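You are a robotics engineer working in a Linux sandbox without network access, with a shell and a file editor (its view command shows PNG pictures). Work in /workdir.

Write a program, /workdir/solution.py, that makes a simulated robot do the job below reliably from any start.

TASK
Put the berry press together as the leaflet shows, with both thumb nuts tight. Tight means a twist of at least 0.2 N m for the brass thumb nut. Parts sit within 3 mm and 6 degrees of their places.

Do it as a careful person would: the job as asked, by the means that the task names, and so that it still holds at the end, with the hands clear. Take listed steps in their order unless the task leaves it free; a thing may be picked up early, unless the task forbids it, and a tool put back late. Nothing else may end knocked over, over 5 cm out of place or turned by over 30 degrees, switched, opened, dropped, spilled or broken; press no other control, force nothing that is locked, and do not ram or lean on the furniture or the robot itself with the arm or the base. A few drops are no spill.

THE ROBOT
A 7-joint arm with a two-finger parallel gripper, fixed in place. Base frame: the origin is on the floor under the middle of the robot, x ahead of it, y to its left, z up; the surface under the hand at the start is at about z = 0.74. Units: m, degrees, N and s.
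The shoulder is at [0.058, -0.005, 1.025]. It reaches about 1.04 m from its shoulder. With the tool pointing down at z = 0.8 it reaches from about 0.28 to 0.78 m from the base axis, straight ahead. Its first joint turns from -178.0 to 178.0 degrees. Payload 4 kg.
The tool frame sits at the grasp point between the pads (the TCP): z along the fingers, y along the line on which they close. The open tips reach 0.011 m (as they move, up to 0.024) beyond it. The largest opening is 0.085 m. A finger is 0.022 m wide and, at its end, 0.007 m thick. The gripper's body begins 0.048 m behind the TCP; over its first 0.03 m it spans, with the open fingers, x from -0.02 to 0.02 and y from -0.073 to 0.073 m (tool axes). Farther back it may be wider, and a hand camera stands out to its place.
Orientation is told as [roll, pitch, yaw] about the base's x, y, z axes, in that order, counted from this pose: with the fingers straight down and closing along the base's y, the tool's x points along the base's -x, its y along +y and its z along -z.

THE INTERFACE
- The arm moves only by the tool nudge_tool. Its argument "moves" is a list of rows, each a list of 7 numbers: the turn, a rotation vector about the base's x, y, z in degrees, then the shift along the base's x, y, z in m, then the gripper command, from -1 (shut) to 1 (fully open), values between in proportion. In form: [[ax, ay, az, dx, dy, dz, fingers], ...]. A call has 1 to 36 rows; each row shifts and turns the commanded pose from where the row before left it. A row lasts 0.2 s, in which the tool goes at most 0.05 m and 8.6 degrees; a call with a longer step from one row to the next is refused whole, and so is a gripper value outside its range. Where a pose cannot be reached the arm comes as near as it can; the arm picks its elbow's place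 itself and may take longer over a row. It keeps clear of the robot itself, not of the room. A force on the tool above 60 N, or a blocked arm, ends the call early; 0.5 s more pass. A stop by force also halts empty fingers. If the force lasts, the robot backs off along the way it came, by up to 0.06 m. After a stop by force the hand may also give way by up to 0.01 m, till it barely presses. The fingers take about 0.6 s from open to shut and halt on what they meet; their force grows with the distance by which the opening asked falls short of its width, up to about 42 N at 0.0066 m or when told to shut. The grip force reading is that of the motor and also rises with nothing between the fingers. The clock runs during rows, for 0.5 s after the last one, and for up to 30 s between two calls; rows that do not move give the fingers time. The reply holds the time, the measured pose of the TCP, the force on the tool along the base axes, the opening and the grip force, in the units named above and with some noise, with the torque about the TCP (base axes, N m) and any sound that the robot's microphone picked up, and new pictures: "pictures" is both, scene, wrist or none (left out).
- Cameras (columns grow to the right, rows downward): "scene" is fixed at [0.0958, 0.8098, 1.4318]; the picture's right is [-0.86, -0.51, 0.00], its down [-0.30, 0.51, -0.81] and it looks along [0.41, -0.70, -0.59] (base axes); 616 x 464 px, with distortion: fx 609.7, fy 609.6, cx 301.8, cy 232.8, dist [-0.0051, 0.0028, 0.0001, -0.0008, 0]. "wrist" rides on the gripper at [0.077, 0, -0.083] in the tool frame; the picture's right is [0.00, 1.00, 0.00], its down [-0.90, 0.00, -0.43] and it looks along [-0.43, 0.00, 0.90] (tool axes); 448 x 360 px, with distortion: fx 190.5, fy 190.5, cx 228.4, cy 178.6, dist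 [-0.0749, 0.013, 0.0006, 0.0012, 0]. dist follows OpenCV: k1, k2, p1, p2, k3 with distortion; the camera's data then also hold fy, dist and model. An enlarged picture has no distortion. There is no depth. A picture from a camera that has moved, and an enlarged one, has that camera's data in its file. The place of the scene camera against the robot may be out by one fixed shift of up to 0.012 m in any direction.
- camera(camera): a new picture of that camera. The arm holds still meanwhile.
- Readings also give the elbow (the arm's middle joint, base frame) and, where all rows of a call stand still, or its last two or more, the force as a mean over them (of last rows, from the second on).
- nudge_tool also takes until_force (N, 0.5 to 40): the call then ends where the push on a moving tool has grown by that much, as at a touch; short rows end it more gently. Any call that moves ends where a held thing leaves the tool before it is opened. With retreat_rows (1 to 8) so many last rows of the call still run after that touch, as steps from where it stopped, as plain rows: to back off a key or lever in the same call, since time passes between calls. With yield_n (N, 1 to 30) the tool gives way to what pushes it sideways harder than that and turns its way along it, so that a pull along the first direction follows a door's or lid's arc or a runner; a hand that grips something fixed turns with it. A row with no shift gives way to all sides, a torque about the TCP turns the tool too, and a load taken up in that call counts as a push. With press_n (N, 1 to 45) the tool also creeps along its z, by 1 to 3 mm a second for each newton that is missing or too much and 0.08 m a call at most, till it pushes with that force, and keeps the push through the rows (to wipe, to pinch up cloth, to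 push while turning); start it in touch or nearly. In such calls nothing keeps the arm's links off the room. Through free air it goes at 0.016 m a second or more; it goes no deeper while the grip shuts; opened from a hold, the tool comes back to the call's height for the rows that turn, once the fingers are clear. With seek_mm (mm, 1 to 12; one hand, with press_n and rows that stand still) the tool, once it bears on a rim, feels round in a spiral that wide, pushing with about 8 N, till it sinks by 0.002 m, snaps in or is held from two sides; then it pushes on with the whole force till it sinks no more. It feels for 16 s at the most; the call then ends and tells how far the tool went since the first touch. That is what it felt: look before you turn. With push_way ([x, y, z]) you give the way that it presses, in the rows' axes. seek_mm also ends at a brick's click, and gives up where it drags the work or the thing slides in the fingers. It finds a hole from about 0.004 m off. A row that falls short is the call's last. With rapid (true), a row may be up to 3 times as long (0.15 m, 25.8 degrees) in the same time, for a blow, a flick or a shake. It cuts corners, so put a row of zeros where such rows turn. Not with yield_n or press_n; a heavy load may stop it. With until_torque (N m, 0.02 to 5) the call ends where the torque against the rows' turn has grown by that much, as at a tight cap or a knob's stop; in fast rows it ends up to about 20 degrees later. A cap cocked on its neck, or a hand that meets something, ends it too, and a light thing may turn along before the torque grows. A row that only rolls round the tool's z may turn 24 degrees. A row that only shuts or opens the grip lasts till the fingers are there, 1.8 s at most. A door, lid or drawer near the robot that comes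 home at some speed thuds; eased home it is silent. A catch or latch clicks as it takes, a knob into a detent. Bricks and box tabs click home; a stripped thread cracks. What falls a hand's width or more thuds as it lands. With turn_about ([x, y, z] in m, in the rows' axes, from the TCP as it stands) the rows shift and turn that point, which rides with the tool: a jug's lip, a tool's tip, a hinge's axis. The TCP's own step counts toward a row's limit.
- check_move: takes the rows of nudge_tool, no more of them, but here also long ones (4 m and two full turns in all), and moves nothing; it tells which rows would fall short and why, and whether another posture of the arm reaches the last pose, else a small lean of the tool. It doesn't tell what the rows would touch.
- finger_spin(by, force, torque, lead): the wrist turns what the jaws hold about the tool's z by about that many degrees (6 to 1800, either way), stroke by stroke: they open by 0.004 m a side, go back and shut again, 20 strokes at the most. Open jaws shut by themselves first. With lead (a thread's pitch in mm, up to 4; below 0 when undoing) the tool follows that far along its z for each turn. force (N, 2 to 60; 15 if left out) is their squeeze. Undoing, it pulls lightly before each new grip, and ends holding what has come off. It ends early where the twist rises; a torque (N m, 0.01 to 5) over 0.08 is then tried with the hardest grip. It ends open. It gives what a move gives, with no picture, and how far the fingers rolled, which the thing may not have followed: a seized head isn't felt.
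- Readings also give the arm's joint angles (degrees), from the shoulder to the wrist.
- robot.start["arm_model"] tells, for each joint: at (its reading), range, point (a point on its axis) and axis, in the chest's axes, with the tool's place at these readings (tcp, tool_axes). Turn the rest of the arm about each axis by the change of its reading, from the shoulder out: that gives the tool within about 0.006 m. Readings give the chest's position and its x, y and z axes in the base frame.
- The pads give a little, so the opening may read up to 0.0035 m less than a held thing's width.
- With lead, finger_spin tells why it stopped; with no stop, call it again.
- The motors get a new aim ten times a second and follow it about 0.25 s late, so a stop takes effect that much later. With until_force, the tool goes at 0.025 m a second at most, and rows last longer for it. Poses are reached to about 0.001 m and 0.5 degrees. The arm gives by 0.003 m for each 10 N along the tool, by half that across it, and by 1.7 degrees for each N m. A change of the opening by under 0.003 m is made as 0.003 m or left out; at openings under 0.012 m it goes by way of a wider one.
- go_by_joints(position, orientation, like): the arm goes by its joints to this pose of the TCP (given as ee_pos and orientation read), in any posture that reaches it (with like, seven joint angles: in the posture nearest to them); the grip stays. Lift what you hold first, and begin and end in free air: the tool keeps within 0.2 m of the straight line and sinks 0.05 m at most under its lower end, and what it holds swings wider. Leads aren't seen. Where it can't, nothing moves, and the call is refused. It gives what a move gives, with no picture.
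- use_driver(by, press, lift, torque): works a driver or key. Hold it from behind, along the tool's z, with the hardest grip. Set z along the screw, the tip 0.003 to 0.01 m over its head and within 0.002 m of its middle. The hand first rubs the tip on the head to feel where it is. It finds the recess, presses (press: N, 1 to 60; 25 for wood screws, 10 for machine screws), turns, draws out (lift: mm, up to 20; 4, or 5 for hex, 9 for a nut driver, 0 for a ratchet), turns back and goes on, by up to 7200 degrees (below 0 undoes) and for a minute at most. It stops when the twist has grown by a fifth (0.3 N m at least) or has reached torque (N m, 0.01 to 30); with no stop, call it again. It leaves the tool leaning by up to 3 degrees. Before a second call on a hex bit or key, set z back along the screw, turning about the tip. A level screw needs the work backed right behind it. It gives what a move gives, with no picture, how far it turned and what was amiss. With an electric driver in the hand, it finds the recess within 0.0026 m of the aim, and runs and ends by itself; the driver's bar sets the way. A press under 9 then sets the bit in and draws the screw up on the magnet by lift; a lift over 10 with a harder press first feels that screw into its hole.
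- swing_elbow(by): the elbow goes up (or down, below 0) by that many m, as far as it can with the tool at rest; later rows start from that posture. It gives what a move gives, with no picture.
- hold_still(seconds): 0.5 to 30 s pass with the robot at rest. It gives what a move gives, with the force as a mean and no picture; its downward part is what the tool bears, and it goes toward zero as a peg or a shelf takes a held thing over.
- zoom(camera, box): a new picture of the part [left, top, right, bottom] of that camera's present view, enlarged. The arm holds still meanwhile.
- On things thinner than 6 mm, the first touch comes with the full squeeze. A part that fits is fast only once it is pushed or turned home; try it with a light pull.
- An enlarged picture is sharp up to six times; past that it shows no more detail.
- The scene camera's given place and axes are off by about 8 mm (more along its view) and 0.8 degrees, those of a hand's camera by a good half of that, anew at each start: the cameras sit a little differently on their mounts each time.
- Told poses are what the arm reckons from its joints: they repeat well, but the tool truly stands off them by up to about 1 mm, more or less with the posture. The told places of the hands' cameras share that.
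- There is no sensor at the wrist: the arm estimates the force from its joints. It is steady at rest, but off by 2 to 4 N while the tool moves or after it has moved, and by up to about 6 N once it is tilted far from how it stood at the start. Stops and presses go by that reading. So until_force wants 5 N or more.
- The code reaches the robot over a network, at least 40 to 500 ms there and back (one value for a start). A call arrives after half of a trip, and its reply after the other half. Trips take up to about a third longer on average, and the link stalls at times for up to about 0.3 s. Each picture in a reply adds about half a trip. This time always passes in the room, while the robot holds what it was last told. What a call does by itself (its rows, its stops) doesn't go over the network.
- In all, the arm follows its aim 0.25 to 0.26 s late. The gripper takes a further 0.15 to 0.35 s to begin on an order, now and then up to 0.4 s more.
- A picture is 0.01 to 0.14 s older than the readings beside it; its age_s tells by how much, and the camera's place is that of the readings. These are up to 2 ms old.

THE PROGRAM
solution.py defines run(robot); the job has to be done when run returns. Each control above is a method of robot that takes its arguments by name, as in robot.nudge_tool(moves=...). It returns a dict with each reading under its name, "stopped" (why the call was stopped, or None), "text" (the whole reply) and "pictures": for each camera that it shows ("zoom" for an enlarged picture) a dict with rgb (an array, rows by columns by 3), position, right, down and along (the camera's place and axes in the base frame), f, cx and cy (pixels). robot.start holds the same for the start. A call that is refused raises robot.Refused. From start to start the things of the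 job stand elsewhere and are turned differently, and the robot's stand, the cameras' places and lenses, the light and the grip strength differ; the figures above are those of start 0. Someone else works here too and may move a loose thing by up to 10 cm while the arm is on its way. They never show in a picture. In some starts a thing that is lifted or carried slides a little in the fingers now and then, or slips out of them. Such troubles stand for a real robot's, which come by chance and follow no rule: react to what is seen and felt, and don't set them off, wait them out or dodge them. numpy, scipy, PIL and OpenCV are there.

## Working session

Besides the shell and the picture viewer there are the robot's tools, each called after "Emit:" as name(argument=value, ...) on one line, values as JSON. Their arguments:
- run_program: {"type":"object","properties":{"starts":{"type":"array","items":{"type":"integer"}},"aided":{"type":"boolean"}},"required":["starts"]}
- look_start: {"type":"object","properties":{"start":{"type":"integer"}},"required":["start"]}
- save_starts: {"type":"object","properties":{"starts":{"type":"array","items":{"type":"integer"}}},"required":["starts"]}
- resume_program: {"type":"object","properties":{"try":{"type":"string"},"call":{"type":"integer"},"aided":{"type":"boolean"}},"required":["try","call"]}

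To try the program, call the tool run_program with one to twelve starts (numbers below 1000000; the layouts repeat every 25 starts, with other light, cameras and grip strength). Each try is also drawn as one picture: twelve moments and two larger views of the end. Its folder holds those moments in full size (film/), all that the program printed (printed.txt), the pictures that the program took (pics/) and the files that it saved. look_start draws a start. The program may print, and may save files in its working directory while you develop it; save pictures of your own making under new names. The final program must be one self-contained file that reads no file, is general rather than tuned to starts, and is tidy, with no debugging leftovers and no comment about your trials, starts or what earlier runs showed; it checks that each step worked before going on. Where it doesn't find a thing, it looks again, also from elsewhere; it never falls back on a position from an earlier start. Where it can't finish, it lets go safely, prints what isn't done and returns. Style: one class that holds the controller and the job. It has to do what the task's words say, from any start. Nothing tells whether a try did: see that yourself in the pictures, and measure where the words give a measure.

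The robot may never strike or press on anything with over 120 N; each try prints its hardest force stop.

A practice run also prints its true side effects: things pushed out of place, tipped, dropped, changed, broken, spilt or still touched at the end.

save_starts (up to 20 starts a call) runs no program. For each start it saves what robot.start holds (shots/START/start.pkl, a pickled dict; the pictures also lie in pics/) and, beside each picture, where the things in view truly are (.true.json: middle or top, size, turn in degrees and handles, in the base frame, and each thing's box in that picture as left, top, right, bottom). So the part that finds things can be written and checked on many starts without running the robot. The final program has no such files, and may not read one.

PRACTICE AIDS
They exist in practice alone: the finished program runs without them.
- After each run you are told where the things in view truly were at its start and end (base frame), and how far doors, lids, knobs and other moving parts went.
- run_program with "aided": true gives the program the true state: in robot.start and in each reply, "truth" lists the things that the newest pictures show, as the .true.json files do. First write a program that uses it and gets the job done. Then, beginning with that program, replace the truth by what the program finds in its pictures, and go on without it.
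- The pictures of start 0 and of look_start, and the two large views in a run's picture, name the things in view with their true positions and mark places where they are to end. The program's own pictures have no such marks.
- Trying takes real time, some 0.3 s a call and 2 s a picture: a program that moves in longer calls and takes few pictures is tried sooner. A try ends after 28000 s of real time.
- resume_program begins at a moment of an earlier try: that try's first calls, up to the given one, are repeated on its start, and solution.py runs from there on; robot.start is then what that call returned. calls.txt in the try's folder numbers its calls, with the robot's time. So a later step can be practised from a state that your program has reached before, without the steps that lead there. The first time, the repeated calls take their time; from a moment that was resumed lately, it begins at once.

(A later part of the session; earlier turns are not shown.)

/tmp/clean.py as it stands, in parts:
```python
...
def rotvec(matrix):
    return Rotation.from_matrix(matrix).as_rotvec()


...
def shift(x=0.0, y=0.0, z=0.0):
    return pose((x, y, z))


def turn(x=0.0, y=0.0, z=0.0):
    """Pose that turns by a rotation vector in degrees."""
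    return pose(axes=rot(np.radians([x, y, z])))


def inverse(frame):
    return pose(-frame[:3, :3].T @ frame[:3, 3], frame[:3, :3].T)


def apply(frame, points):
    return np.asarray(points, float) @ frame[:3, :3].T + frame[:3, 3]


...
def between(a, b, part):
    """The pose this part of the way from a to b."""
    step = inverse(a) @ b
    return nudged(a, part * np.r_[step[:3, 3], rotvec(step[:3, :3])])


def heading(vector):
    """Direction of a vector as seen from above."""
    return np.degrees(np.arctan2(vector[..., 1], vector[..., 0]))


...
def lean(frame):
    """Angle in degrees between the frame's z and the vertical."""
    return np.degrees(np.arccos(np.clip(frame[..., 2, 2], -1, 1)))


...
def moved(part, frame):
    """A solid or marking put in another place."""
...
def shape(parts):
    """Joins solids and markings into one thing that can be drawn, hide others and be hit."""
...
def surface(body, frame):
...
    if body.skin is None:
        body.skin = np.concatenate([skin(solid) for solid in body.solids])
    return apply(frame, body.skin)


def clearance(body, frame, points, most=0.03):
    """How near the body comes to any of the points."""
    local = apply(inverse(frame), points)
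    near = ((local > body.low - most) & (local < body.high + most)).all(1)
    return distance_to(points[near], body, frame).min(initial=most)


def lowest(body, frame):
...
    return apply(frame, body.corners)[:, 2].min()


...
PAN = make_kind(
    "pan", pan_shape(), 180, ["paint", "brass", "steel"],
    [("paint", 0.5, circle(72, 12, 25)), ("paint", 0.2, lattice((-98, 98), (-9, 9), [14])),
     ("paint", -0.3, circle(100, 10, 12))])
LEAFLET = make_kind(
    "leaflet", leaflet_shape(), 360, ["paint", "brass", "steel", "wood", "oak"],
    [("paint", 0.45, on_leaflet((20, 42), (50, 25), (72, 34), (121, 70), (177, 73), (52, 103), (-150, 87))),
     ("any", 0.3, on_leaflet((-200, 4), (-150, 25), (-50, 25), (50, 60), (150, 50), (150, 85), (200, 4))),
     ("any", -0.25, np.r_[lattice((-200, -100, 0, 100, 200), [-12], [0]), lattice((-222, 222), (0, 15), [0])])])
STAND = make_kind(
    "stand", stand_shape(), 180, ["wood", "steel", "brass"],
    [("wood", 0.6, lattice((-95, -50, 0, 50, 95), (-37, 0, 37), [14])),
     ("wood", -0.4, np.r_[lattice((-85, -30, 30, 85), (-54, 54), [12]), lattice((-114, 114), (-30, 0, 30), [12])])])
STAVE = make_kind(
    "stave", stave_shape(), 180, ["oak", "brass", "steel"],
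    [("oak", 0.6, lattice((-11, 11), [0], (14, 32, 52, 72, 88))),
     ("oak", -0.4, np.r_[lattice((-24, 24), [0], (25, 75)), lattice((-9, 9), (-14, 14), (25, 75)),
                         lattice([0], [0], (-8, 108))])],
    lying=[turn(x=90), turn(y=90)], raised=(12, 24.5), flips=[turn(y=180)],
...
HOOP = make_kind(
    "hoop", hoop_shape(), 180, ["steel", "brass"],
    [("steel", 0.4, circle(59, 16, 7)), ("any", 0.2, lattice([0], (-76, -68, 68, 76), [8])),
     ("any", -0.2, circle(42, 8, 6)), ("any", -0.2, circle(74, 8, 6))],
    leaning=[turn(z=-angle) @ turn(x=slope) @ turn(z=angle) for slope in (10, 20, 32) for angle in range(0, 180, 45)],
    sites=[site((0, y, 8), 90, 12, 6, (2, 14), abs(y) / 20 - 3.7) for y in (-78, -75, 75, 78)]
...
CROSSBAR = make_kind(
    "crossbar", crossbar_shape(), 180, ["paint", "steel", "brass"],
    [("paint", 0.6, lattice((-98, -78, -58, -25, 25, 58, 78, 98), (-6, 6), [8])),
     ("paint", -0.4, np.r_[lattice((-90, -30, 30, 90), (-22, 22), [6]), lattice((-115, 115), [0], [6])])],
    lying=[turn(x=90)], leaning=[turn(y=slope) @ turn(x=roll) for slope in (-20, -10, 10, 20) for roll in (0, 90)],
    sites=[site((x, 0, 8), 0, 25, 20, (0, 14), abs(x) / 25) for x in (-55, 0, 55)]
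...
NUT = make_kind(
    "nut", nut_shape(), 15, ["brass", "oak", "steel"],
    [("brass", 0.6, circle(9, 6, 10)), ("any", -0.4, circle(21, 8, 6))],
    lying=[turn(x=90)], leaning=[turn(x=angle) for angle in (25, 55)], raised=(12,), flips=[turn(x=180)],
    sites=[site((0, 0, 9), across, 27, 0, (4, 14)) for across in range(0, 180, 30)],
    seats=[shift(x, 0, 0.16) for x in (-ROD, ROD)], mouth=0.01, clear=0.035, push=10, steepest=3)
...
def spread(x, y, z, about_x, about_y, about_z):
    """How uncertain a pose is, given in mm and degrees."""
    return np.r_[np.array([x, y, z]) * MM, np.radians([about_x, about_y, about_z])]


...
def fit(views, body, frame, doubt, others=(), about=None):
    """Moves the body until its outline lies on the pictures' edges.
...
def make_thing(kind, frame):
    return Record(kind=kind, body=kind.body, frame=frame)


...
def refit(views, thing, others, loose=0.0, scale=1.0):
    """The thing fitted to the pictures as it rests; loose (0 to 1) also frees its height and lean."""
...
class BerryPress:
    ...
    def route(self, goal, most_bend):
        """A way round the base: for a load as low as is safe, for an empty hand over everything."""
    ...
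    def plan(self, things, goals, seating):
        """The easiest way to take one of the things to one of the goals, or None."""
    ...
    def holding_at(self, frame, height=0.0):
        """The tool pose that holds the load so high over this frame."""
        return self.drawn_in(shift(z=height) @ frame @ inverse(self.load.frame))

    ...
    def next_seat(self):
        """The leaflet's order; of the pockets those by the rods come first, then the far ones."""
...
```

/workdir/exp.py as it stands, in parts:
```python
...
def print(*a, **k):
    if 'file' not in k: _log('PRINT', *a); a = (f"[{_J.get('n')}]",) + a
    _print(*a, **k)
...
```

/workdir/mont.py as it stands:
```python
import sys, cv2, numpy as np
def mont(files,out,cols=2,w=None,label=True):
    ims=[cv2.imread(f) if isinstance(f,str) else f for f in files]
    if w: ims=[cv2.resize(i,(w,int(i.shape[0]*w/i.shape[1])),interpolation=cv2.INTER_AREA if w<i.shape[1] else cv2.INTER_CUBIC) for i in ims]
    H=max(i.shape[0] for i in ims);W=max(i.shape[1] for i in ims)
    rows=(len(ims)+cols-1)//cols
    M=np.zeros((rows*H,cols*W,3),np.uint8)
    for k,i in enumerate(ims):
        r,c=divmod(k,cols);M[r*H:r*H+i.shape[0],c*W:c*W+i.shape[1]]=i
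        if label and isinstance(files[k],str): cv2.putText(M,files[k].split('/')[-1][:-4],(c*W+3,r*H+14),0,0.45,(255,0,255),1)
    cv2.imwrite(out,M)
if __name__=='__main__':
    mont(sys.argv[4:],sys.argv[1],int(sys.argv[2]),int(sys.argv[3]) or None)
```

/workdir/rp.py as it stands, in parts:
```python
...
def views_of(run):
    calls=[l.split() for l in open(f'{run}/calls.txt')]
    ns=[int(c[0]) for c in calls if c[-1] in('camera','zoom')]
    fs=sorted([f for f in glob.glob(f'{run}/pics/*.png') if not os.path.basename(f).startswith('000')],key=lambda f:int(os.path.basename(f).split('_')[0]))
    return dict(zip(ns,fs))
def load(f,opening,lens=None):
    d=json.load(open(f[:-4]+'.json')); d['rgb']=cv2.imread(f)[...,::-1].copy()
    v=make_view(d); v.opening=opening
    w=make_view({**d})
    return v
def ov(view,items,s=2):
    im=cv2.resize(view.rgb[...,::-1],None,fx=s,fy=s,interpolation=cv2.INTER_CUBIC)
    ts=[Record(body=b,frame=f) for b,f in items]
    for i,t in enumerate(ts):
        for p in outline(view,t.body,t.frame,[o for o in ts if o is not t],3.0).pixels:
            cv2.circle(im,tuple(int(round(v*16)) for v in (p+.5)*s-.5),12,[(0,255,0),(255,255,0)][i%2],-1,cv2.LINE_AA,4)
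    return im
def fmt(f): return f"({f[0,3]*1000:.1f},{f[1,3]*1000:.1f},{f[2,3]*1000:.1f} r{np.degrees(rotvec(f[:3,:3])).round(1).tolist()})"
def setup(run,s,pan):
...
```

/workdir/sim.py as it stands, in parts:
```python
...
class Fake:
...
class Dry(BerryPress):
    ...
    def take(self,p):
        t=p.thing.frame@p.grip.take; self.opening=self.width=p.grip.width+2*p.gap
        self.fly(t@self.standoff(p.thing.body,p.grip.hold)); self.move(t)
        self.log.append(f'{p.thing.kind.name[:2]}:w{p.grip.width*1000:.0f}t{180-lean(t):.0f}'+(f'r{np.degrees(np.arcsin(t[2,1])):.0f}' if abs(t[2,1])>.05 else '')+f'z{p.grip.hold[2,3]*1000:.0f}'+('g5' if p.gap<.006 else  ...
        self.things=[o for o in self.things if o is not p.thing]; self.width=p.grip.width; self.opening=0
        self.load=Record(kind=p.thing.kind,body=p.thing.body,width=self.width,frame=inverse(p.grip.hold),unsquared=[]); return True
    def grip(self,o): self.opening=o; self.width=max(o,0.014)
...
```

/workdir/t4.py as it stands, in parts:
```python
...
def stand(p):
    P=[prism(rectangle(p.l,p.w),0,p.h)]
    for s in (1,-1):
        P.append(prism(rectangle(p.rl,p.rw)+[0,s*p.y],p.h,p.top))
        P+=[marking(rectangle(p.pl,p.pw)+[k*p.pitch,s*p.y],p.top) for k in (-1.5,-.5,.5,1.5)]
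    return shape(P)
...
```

```bash
cd /workdir && cat > an1142.py <<'E'
from rp import *
from mont import mont
run='runs/030_start1142'
get,c=setup(run,1142,shift(0.693,-0.1355,0.74)@turn(z=0))
print(fmt(c.frame),c.lens_error,c.count)
parts=PAN.body.parts+[moved(p,s) for s in STAVE.seats for p in STAVE.body.parts]
press=Record(kind=PAN,body=shape(parts),frame=shift(0.645,-0.1355,c.frame[2,3]))
ims=[]
for n,op in ((198,20),(215,31),(232,33),(205,23),(207,23)):
    v=get(n,op,c.lens_error)
    f=fit([v],press.body,press.frame,spread(3,3,0.6,.05,.05,2),[make_thing(HOOP,press.frame@HOOP.seats[0])])
    p=Record(kind=PAN,body=press.body,frame=f.frame)
    print(n,'pan',fmt(f.frame),round(f.score,2))
    for sc in (0.4,1,2):
        h=refit([v],make_thing(HOOP,p.frame@HOOP.seats[0]),[p],1.0,sc)
        rel=inverse(p.frame@HOOP.seats[0])@h.frame
        print('   ',sc,(apply(rel,HOOP.body.middle)-HOOP.body.middle).round(4)*1000,np.degrees(rotvec(rel[:3,:3])).round(1),round(h.score,2))
    ims.append(ov(v,[(h.body,h.frame)],1.5))
mont(ims,'/tmp/m.png',3,640)
E
python an1142.py
```

```text
(693.6,-135.3,739.0 r[0.0, -0.0, 0.3]) [-0.00051157 -0.00134593  0.00528244 -0.00402212  0.00665446 -0.0120759 ] 14
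198 pan (645.8,-135.3,739.1 r[0.0, 0.0, 0.1]) 0.58
    0.4 [ 0.9 -0.6 -0.2] [0.1 0.2 0.4] 0.74
    1 [ 0.9 -0.6 -0.2] [0.1 0.2 0.4] 0.74
    2 [ 0.9 -0.6 -0.2] [0.1 0.2 0.4] 0.74
215 pan (645.9,-135.1,739.6 r[0.0, 0.0, 0.1]) 0.49
    0.4 [ 0.7 -0.4 -0.1] [0.1 0.2 0.4] 0.72
    1 [ 0.7 -0.4 -0.1] [0.1 0.3 0.4] 0.72
    2 [ 0.7 -0.4 -0.1] [0.1 0.3 0.4] 0.72
232 pan (645.9,-134.6,739.1 r[-0.0, 0.0, -0.0]) 0.31
    0.4 [0.2 2.2 0.4] [-0.5  0.4 -1. ] 0.44
    1 [-0.8  3.  -0.3] [-3.5 -0.5 -1.7] 0.48
    2 [-0.8  3.2 -0.1] [-4.7 -0.5 -1.6] 0.48
205 pan (646.1,-135.3,739.0 r[0.0, -0.0, 0.4]) 0.32
    0.4 [ 0.7 -0.3  0. ] [0.1 0.5 0.1] 0.58
    1 [ 0.7 -0.3  0. ] [0.  0.8 0.1] 0.58
    2 [ 0.7 -0.3  0. ] [0.1 0.9 0.1] 0.58
207 pan (645.9,-135.2,739.1 r[0.0, 0.0, 0.2]) 0.34
    0.4 [ 0.8 -0.4 -0.2] [0.2 0.3 0.3] 0.64
    1 [ 0.8 -0.4 -0.2] [0.2 0.3 0.3] 0.65
    2 [ 0.8 -0.4 -0.2] [0.1 0.3 0.3] 0.65
```

View /tmp/m.png

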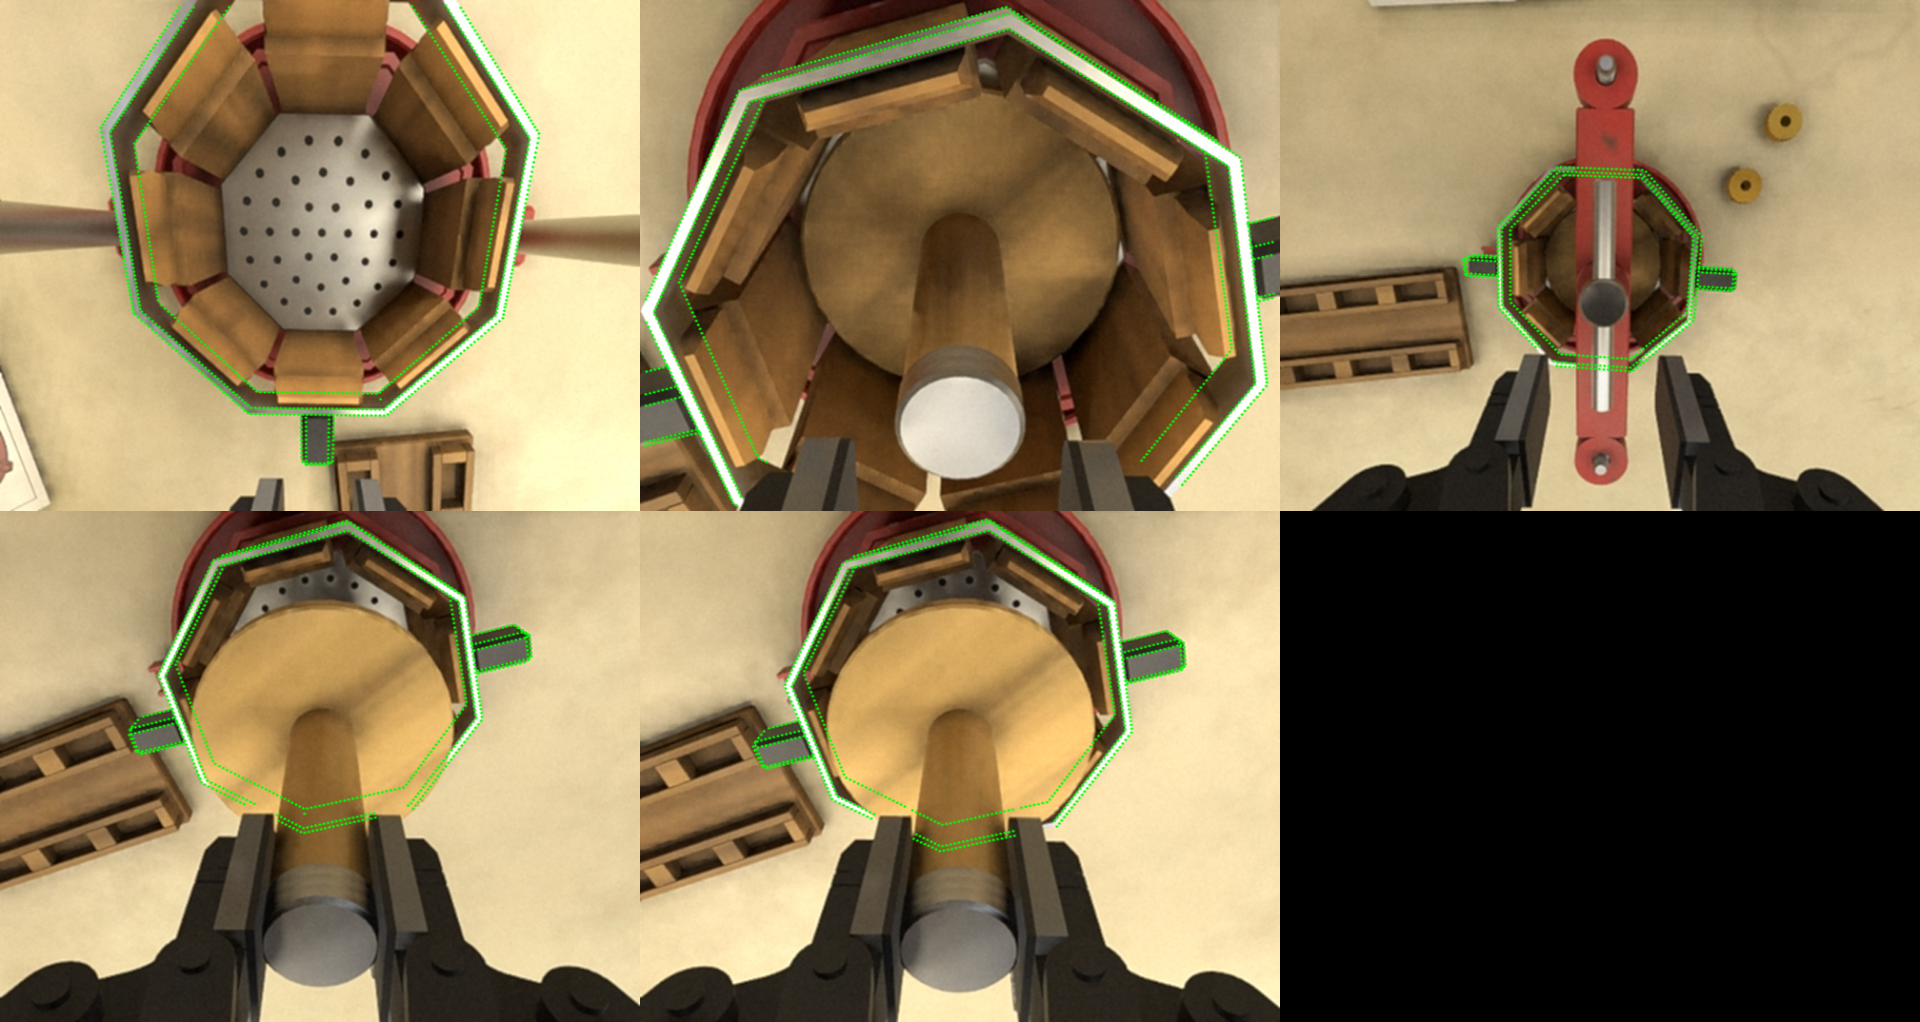

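```bash
cd /workdir && cat > an1142b.py <<'E'
from rp import *
from mont import mont
run='runs/030_start1142'
get,c=setup(run,1142,shift(0.693,-0.1355,0.74)@turn(z=0))
parts=PAN.body.parts+[moved(p,s) for s in STAVE.seats for p in STAVE.body.parts]
press=Record(kind=PAN,body=shape(parts),frame=shift(0.6458,-0.1353,c.frame[2,3]))
ims=[]
for n,op in ((215,31),(217,43),(218,43),(222,25),(224,25),(232,33)):
    v=get(n,op,c.lens_error)
    print(n,'tool',fmt(v.tool), 'z axis',v.tool[:3,2].round(2),'x',v.tool[:3,0].round(2))
    h=make_thing(HOOP,press.frame@HOOP.seats[0])
    ims.append(ov(v,[(h.body,h.frame)],1.5))
mont(ims,'/tmp/m.png',3,640)
E
python an1142b.py
```

```text
215 tool (646.3,-135.8,921.0 r[178.4, -23.8, -0.1]) z axis [-0. -0. -1.] x [ 0.97 -0.26 -0.  ]
217 tool (689.3,-367.3,846.7 r[106.6, -129.8, 13.9]) z axis [-0.05 -0.25 -0.97] x [-0.19 -0.95  0.26]
218 tool (689.3,-367.1,846.7 r[106.6, -129.8, 13.9]) z axis [-0.05 -0.25 -0.97] x [-0.19 -0.95  0.26]
222 tool (641.6,-136.4,959.0 r[178.1, -0.2, 23.8]) z axis [ 0.26 -0.01 -0.96] x [ 0.96 -0.    0.26]
224 tool (641.1,-135.4,948.2 r[178.4, 0.6, 23.0]) z axis [ 0.25 -0.   -0.97] x [0.97 0.01 0.25]
232 tool (619.5,-135.8,988.9 r[178.4, 0.4, 23.3]) z axis [ 0.26 -0.   -0.97] x [0.97 0.   0.26]
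```

View /tmp/m.png

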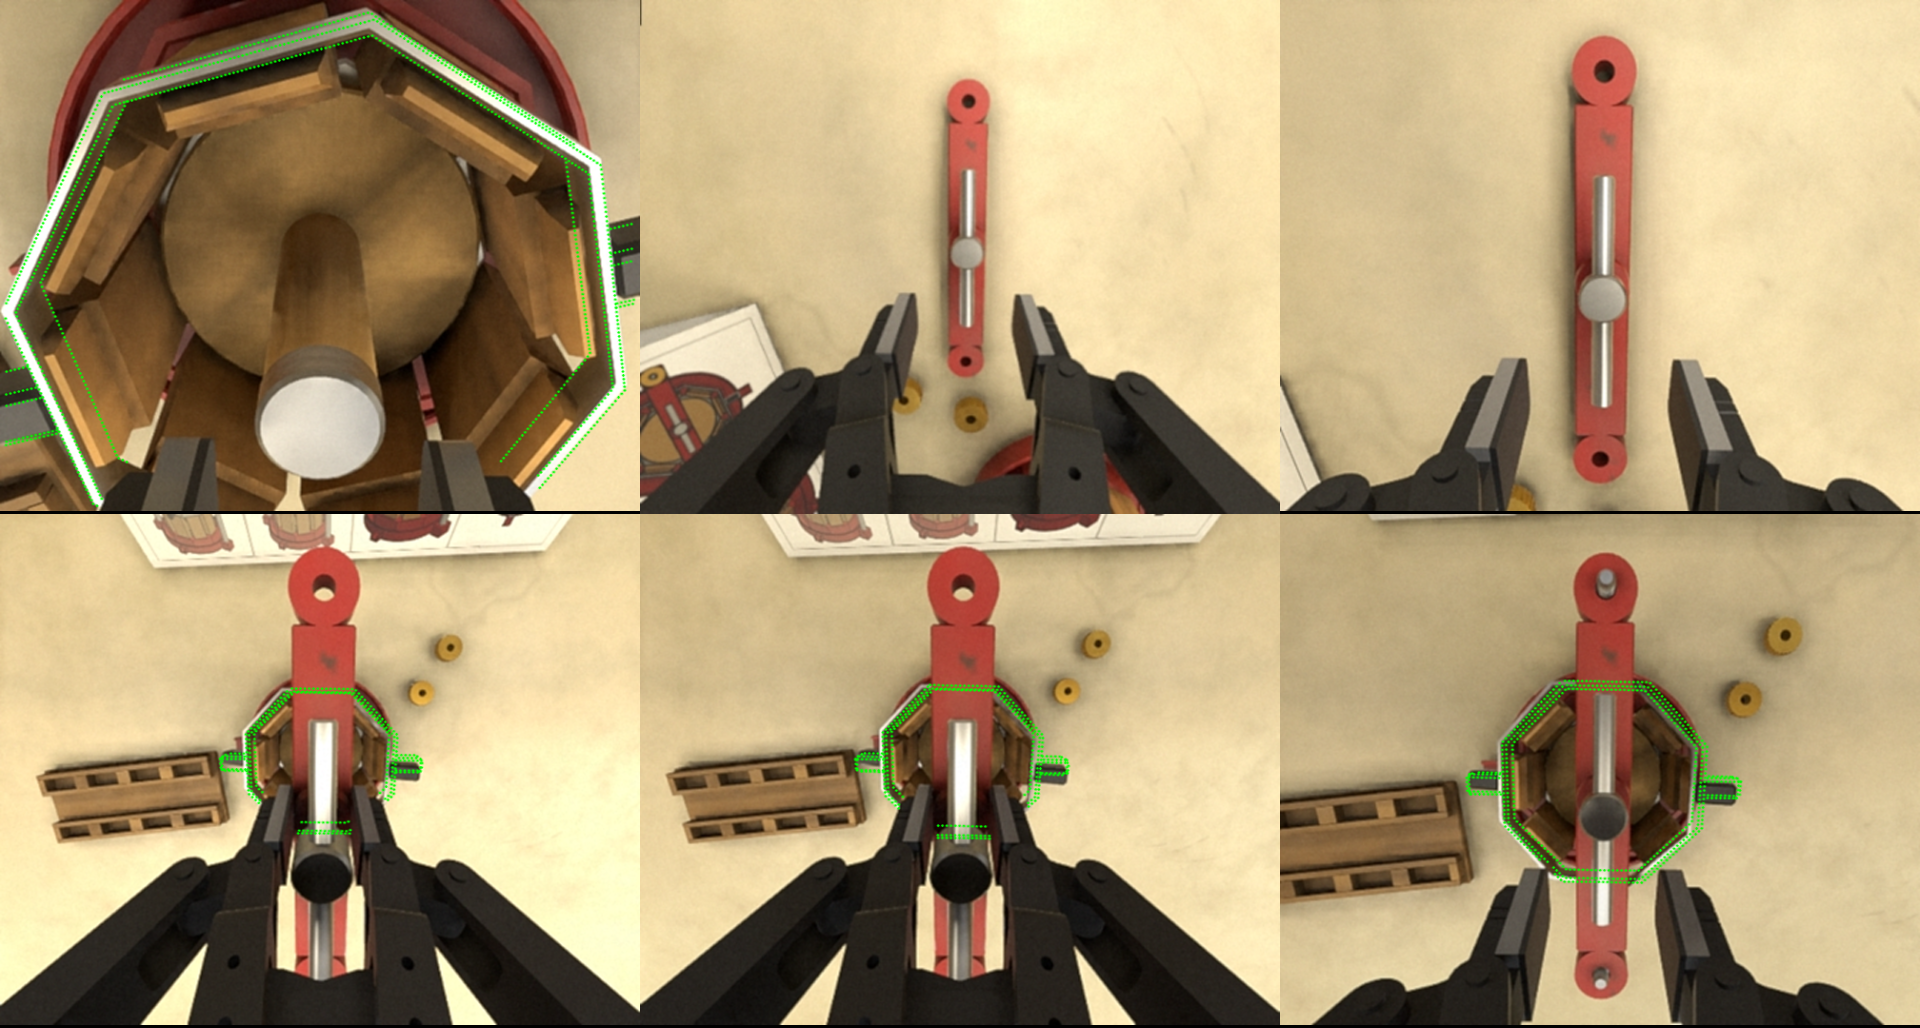

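```bash
cd /workdir && sed -n 95,243p src/a_geom.py && grep -n "" runs/030_start1041/calls.txt | sed -n 285,345p | cut -d: -f2 | tr '\n' ';'
```

```text
    return np.degrees(np.arccos(np.clip(frame[..., 2, 2], -1, 1)))


def levelled(frame, height):
    """The frame stood upright at this height."""
    return shift(*frame[:2, 3], height) @ turn(z=heading(frame[:, 0]))


def apart(a, b):
    """Distance (m) and angle (degrees) between two poses."""
    return (np.linalg.norm(a[:3, 3] - b[:3, 3]),
            np.degrees(np.linalg.norm(rotvec(a[:3, :3].T @ b[:3, :3]))))


def unit(vectors):
    return vectors / (np.linalg.norm(vectors, axis=-1, keepdims=True) + 1e-12)


# ---------------------------------------------------------------- shapes (built in mm, kept in m)

def ring(radius, sides=24, phase=0.5):
    """Corners of a regular polygon."""
    angle = (np.arange(sides) + phase) * 2 * np.pi / sides
    return radius * np.c_[np.cos(angle), np.sin(angle)]


def octagon(apothem):
    return ring(apothem / np.cos(np.pi / 8), 8)


def rectangle(length, width):
    return np.array([[1, 1], [-1, 1], [-1, -1], [1, -1]]) * [length / 2, width / 2]


def prism(outline, low, high, top=None, at=None, drawn="bst"):
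    """Convex solid between two outlines; drawn names its visible edges: bottom, sides, top."""
    n = len(outline)
    corners = np.r_[np.c_[outline, np.full(n, low)],
                    np.c_[outline if top is None else top, np.full(n, high)]] * MM
    at = np.eye(4) if at is None else at
    corners = apply(at, corners)
    i = np.arange(n)
    j = (i + 1) % n
    side = unit(np.cross(corners[j] - corners[i], corners[i + n] - corners[i]))
    normals = np.r_[side, [-at[:3, 2], at[:3, 2]]]
    offsets = (normals * corners[np.r_[i, 0, n]]).sum(1)
    kinds = {"b": (i, j, i, i * 0 + n), "s": (i, i + n, (i - 1) % n, i),
             "t": (i + n, j + n, i, i * 0 + n + 1)}
    edges = [np.stack([corners[a], corners[b], normals[c], normals[d]], 1)
             for a, b, c, d in (kinds[kind] for kind in drawn)]
    return Record(corners=corners, planes=np.c_[normals, offsets],
                  edges=np.concatenate(edges) if edges else np.zeros((0, 4, 3)))


def marking(outline, height, at=None, closed=True):
    """A line on an upper face, such as the rim of a hole."""
    at = np.eye(4) if at is None else at
    points = apply(at, np.c_[outline, np.full(len(outline), height)] * MM)
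    up = np.tile(at[:3, 2], (len(points), 1))
    edges = np.stack([points, np.roll(points, -1, 0), up, up], 1)
    return Record(corners=points, planes=None, edges=edges if closed else edges[:-1])


def moved(part, frame):
    """A solid or marking put in another place."""
    planes = None
    if part.planes is not None:
        normals = part.planes[:, :3] @ frame[:3, :3].T
        planes = np.c_[normals, part.planes[:, 3] + normals @ frame[:3, 3]]
    edges = np.concatenate([apply(frame, part.edges[:, :2]), part.edges[:, 2:] @ frame[:3, :3].T], 1)
    return Record(corners=apply(frame, part.corners), planes=planes, edges=edges)


def skin(solid):
    """Points a few millimetres apart all over a solid."""
    spacing = max(4 * MM, np.ptp(solid.corners, axis=0).max() / 45)

    def sweep(a, b):
        count = int(np.linalg.norm(b - a, axis=-1).max() / spacing) + 2
        return np.linspace(a, b, count).reshape(-1, 3)

    ends = np.stack(np.split(solid.corners, 2), 1)
    rims = sweep(ends, np.roll(ends, 1, 0)).reshape(-1, 2, 3)
    points = np.r_[sweep(rims[:, 0], rims[:, 1]), sweep(rims, rims * 0 + rims.mean(0))]
    return points[np.unique(np.round(points / spacing * 1.5), axis=0, return_index=True)[1]]


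def shape(parts):
    """Joins solids and markings into one thing that can be drawn, hide others and be hit."""
    solids = [part for part in parts if part.planes is not None]
    edges = np.concatenate([part.edges for part in parts])
    fold = (edges[:, 2] * edges[:, 3]).sum(1)
    corners = np.concatenate([part.corners for part in parts])
    middle = (corners.min(0) + corners.max(0)) / 2
    return Record(parts=parts, solids=solids, edges=edges, crease=(fold < 0.87) | (fold > 0.99999),
                  planes=np.concatenate([solid.planes for solid in solids]),
                  first=np.cumsum([0] + [len(solid.planes) for solid in solids[:-1]]),
                  corners=corners, middle=middle, low=corners.min(0), high=corners.max(0), skin=None,
                  radius=np.linalg.norm(corners - middle, axis=1).max())


def hidden(eye, points, body, frame, margin=0.15 * MM):
    """Which points the body at that frame hides from the eye; a margin below 0 swells the body."""
    back = inverse(frame)
    eye, rays = apply(back, eye), apply(back, points) - apply(back, eye)
    nearest = np.clip(rays @ (body.middle - eye) / (rays ** 2).sum(1), 0, 1)
    near = np.linalg.norm(eye + rays * nearest[:, None] - body.middle, axis=1) < body.radius + 0.005
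    out = np.zeros(len(points), bool)
    if near.any():
        speed = rays[near] @ body.planes[:, :3].T
        speed[np.abs(speed) < 1e-12] = 1e-12
        when = (body.planes[:, 3] - margin - body.planes[:, :3] @ eye) / speed
        enters = np.maximum.reduceat(np.where(speed < 0, when, 0), body.first, axis=1)
        leaves = np.minimum.reduceat(np.where(speed > 0, when, 1), body.first, axis=1)
        out[near] = (np.maximum(enters, 0) < np.minimum(leaves, 1)).any(1)
    return out


def distance_to(points, body, frame):
    """A lower bound of each point's distance from the body; below 0 inside it."""
    local = apply(inverse(frame), points)
    gaps = local @ body.planes[:, :3].T - body.planes[:, 3]
    return np.maximum.reduceat(gaps, body.first, axis=1).min(1)




def surface(body, frame):
    """Points all over the body at that frame."""
    if body.skin is None:
        body.skin = np.concatenate([skin(solid) for solid in body.solids])
    return apply(frame, body.skin)


def clearance(body, frame, points, most=0.03):
    """How near the body comes to any of the points."""
    local = apply(inverse(frame), points)
    near = ((local > body.low - most) & (local < body.high + most)).all(1)
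    return distance_to(points[near], body, frame).min(initial=most)


def lowest(body, frame):
    """Height of the body's lowest corner at that frame."""
    return apply(frame, body.corners)[:, 2].min()


def girth(body, frame):
    """How far the body reaches sideways from its middle."""
    return np.hypot(*(apply(frame, body.corners) - apply(frame, body.middle))[:, :2].T).max()
285 626.2 s nudge_tool;286 626.5 s camera;287 628.2 s nudge_tool;288 628.5 s camera;289 630.3 s nudge_tool;290 630.6 s camera;291 632.3 s nudge_tool;292 632.6 s camera;293 657.3 s nudge_tool;294 657.6 s camera;295 658.0 s zoom;296 661.0 s nudge_tool;297 662.9 s nudge_tool;298 669.6 s nudge_tool;299 669.8 s zoom;300 671.2 s nudge_tool;301 672.9 s nudge_tool;302 674.3 s nudge_tool;303 676.1 s nudge_tool;304 676.4 s zoom;305 681.6 s nudge_tool;306 681.9 s camera;307 682.4 s zoom;308 685.9 s nudge_tool;309 687.3 s nudge_tool;310 693.3 s nudge_tool;311 693.5 s zoom;312 698.0 s nudge_tool;313 698.3 s zoom;314 699.6 s nudge_tool;315 700.6 s nudge_tool;316 702.0 s nudge_tool;317 703.5 s nudge_tool;318 704.9 s nudge_tool;319 706.7 s nudge_tool;320 708.7 s nudge_tool;321 708.9 s zoom;322 714.8 s nudge_tool;323 715.0 s camera;324 715.5 s zoom;325 718.4 s nudge_tool;326 720.0 s nudge_tool;327 727.2 s nudge_tool;328 727.5 s zoom;329 729.7 s nudge_tool;330 730.0 s zoom;331 731.6 s nudge_tool;332 732.5 s nudge_tool;333 734.1 s nudge_tool;334 735.4 s nudge_tool;335 736.8 s nudge_tool;336 738.9 s nudge_tool;337 740.7 s nudge_tool;338 740.9 s zoom;339 745.6 s nudge_tool;340 745.9 s camera;341 746.4 s zoom;342 749.3 s nudge_tool;343 750.7 s nudge_tool;344 757.3 s nudge_tool;345 757.6 s zoom;
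```

```bash
cd /workdir && sed -n 345,400p runs/030_start1041/calls.txt | tr '\n' ';'; python - <<'E'
from rp import *
from mont import mont
V=views_of('runs/030_start1041')
ns=[n for n in sorted(V) if 338<=n<=375]; print(ns)
mont([V[n] for n in ns[:16]],'/tmp/m.png',4,420)
E
```

```text
345 757.6 s zoom;346 759.7 s nudge_tool;347 759.9 s zoom;348 761.3 s nudge_tool;349 762.3 s nudge_tool;350 764.0 s nudge_tool;351 767.5 s nudge_tool;352 768.9 s nudge_tool;353 770.7 s nudge_tool;354 772.4 s nudge_tool;355 772.7 s zoom;356 778.3 s nudge_tool;357 778.5 s camera;358 779.0 s zoom;359 781.8 s nudge_tool;360 783.2 s nudge_tool;361 790.1 s nudge_tool;362 791.8 s nudge_tool;363 793.7 s nudge_tool;364 798.5 s go_by_joints;365 798.8 s camera;366 801.0 s nudge_tool;367 801.3 s camera;368 803.6 s nudge_tool;369 803.9 s camera;370 806.1 s nudge_tool;371 806.4 s camera;372 809.2 s nudge_tool;373 809.5 s camera;374 812.9 s nudge_tool;375 813.1 s camera;376 814.9 s nudge_tool;377 815.2 s camera;378 816.9 s nudge_tool;379 817.1 s camera;380 818.9 s nudge_tool;381 819.2 s camera;382 820.9 s nudge_tool;383 821.2 s camera;384 843.4 s nudge_tool;385 847.6 s go_by_joints;386 847.9 s camera;387 850.8 s nudge_tool;388 851.0 s camera;389 853.2 s nudge_tool;390 853.5 s camera;391 855.6 s nudge_tool;392 855.9 s camera;393 858.1 s nudge_tool;394 858.4 s camera;395 861.7 s nudge_tool;396 861.9 s camera;397 863.8 s nudge_tool;398 864.0 s camera;399 865.7 s nudge_tool;400 866.0 s camera;[338, 340, 341, 345, 347, 355, 357, 358, 365, 367, 369, 371, 373, 375]
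```

View /tmp/m.png

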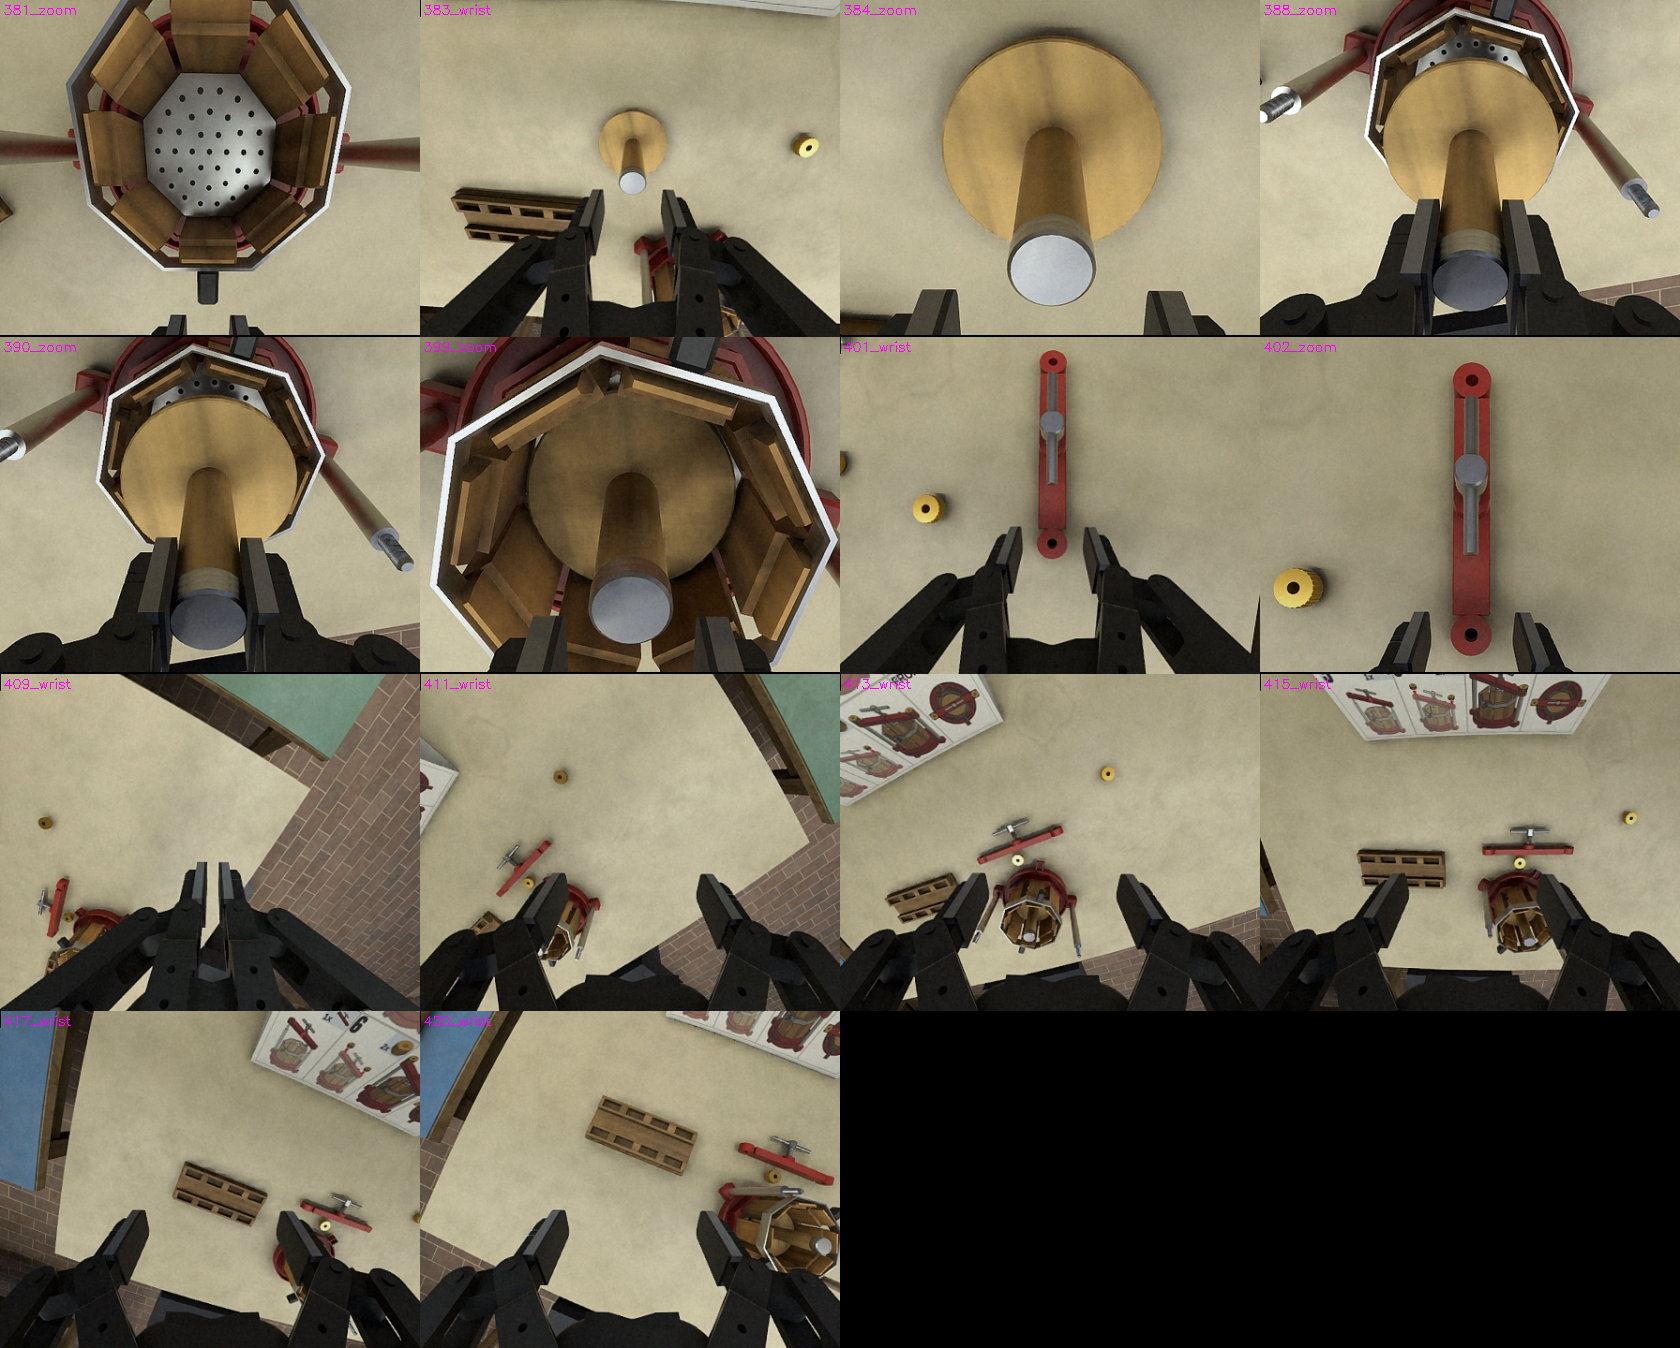

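```bash
cd /workdir && cat > anroute.py <<'E'
from sim import *
def scene(s,pan,cross,nuts,stand,leaf,n_filled=10):
    j=Dry(Fake(s)); j.log=[]
    j.press=make_thing(PAN,shift(pan[0],pan[1],0.74)@turn(z=pan[2])); j.things=[j.press]
    for seat in j.seats[:n_filled]:
        seat.filled=True
        j.press.body=shape(j.press.body.parts+[moved(p,seat.frame) for p in seat.kind.body.parts])
    j.things+=[make_thing(CROSSBAR,shift(cross[0],cross[1],0.74)@turn(z=cross[2]))]+[make_thing(NUT,shift(x,y,0.74)) for x,y in nuts]
    j.things+=[make_thing(STAND,shift(stand[0],stand[1],0.74)@turn(z=stand[2])),make_thing(LEAFLET,shift(leaf[0],leaf[1],0.74)@turn(z=leaf[2]))]
    j.table_top=cv2.convexHull(np.concatenate([apply(t.frame,t.body.corners) for t in j.things])[:,:2].astype(np.float32))
    return j
def trace(j):
    seat=j.next_seat(); place=j.press.frame@seat.frame
    p=j.plan([t for t in j.things if t.kind is seat.kind],[place@turn(z=a) for a in (0,180)],True)
    j.take(p); print(j.log,p.grip.hold[:3,3].round(3))
    path=[j.aim]+j.route(j.holding_at(p.goal,seat.kind.clear),110)
    for a,b in zip(path,path[1:]):
        worst=min((clearance(j.load.body,between(a,b,t)@j.load.frame,surface(o.body,o.frame)),o.kind.name) for t in np.linspace(0,1,12) for o in j.things)
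        f=b@j.load.frame
        print(f[:3,3].round(3),round(heading(f[:,0])),'lean',round(float(lean(f))),'low',round(lowest(j.load.body,f)-0.74,3),'clear',round(worst[0],4),worst[1])
if __name__=='__main__':
    trace(scene(1142,(0.6458,-0.1353,0),(0.683,-0.393,79),[(0.707,-0.25),(0.756,-0.278)],(0.578,0.09,-83),(0.87,-0.164,-87)))
    trace(scene(1041,(0.4665,-0.1025,61),(0.775,-0.455,-168),[(0.714,-0.221),(0.691,-0.349)],(0.55,0.179,-90),(0.86,0,-90)))
E
python anroute.py
```

```text
['cr:w25t15z29'] [0.006 0.    0.029]
[ 0.683 -0.393  0.776] 79 lean 0 low 0.036 clear 0.0256 nut
[ 0.683 -0.393  0.776] 79 lean 0 low 0.036 clear 0.0256 nut
[ 0.684 -0.373  0.776] 86 lean 1 low 0.034 clear 0.022 nut
[ 0.684 -0.353  0.776] 93 lean 2 low 0.033 clear 0.0187 pan
[ 0.684 -0.333  0.776] 101 lean 2 low 0.031 clear 0.0157 pan
[ 0.684 -0.333  0.788] 101 lean 2 low 0.043 clear 0.0157 pan
[ 0.683 -0.314  0.788] 108 lean 3 low 0.042 clear 0.0154 pan
[ 0.683 -0.314  0.872] 108 lean 3 low 0.126 clear -0.0032 pan
[ 0.683 -0.314  0.872] 108 lean 3 low 0.126 clear 0.0241 pan
[ 0.681 -0.295  0.872] 115 lean 3 low 0.125 clear 0.0237 pan
[ 0.679 -0.276  0.872] 122 lean 4 low 0.125 clear 0.0229 pan
[ 0.677 -0.257  0.872] 130 lean 4 low 0.125 clear 0.0218 pan
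[ 0.674 -0.239  0.872] 137 lean 4 low 0.125 clear 0.0207 pan
[ 0.67  -0.221  0.872] 144 lean 3 low 0.125 clear 0.0195 pan
[ 0.666 -0.203  0.872] 151 lean 3 low 0.126 clear 0.0179 pan
[ 0.666 -0.203  0.92 ] 151 lean 3 low 0.174 clear 0.0178 pan
[ 0.666 -0.203  0.92 ] 151 lean 3 low 0.174 clear 0.0207 pan
[ 0.662 -0.186  0.92 ] 158 lean 2 low 0.175 clear 0.0159 pan
[ 0.662 -0.186  0.932] 158 lean 2 low 0.187 clear 0.0159 pan
[ 0.657 -0.168  0.932] 166 lean 2 low 0.189 clear 0.0262 pan
[ 0.652 -0.152  0.932] 173 lean 1 low 0.19 clear 0.0217 pan
[ 0.646 -0.135  0.932] 180 lean 0 low 0.192 clear 0.022 pan
[ 0.646 -0.135  0.932] 180 lean 0 low 0.192 clear 0.0232 pan
[ 0.646 -0.135  0.931] 180 lean 0 low 0.191 clear 0.0222 pan
['cr:w25t30z31'] [0.068 0.    0.031]
[ 0.775 -0.455  0.764] -168 lean 0 low 0.024 clear 0.03 leaflet
[ 0.775 -0.455  0.764] -168 lean 0 low 0.024 clear 0.03 leaflet
[ 0.761 -0.43   0.764] -165 lean 0 low 0.023 clear 0.03 leaflet
[ 0.747 -0.406  0.763] -162 lean 1 low 0.022 clear 0.03 leaflet
[ 0.731 -0.382  0.763] -159 lean 1 low 0.021 clear 0.0189 nut
[ 0.731 -0.382  0.775] -159 lean 1 low 0.033 clear 0.0189 nut
[ 0.716 -0.358  0.775] -157 lean 1 low 0.033 clear 0.0203 nut
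[ 0.7   -0.335  0.775] -154 lean 1 low 0.032 clear 0.02 nut
[ 0.683 -0.313  0.774] -151 lean 1 low 0.032 clear 0.0199 nut
[ 0.666 -0.291  0.774] -148 lean 1 low 0.032 clear 0.0174 nut
[ 0.648 -0.269  0.774] -145 lean 2 low 0.031 clear 0.0172 nut
[ 0.629 -0.248  0.774] -142 lean 2 low 0.031 clear 0.0171 nut
[ 0.611 -0.228  0.774] -139 lean 1 low 0.032 clear 0.0171 nut
[ 0.591 -0.208  0.774] -136 lean 1 low 0.032 clear 0.03 leaflet
[ 0.572 -0.189  0.775] -133 lean 1 low 0.032 clear 0.0228 pan
[ 0.572 -0.189  0.787] -133 lean 1 low 0.044 clear 0.0228 pan
[ 0.551 -0.171  0.787] -130 lean 1 low 0.045 clear 0.0199 pan
[ 0.551 -0.171  0.871] -130 lean 1 low 0.129 clear 0.0151 pan
[ 0.551 -0.171  0.871] -130 lean 1 low 0.129 clear 0.0185 pan
[ 0.531 -0.153  0.871] -128 lean 1 low 0.129 clear 0.0168 pan
[ 0.531 -0.153  0.895] -128 lean 1 low 0.153 clear 0.0168 pan
[ 0.531 -0.153  0.895] -128 lean 1 low 0.153 clear 0.03 leaflet
[ 0.51  -0.135  0.895] -125 lean 1 low 0.154 clear 0.0242 pan
[ 0.51  -0.135  0.931] -125 lean 1 low 0.19 clear 0.0242 pan
[ 0.51  -0.135  0.931] -125 lean 1 low 0.19 clear 0.0273 pan
[ 0.488 -0.119  0.932] -122 lean 0 low 0.191 clear 0.0222 pan
[ 0.466 -0.103  0.932] -119 lean 0 low 0.192 clear 0.0223 pan
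[ 0.466 -0.103  0.932] -119 lean 0 low 0.192 clear 0.0232 pan
[ 0.466 -0.103  0.931] -119 lean 0 low 0.191 clear 0.0222 pan
```

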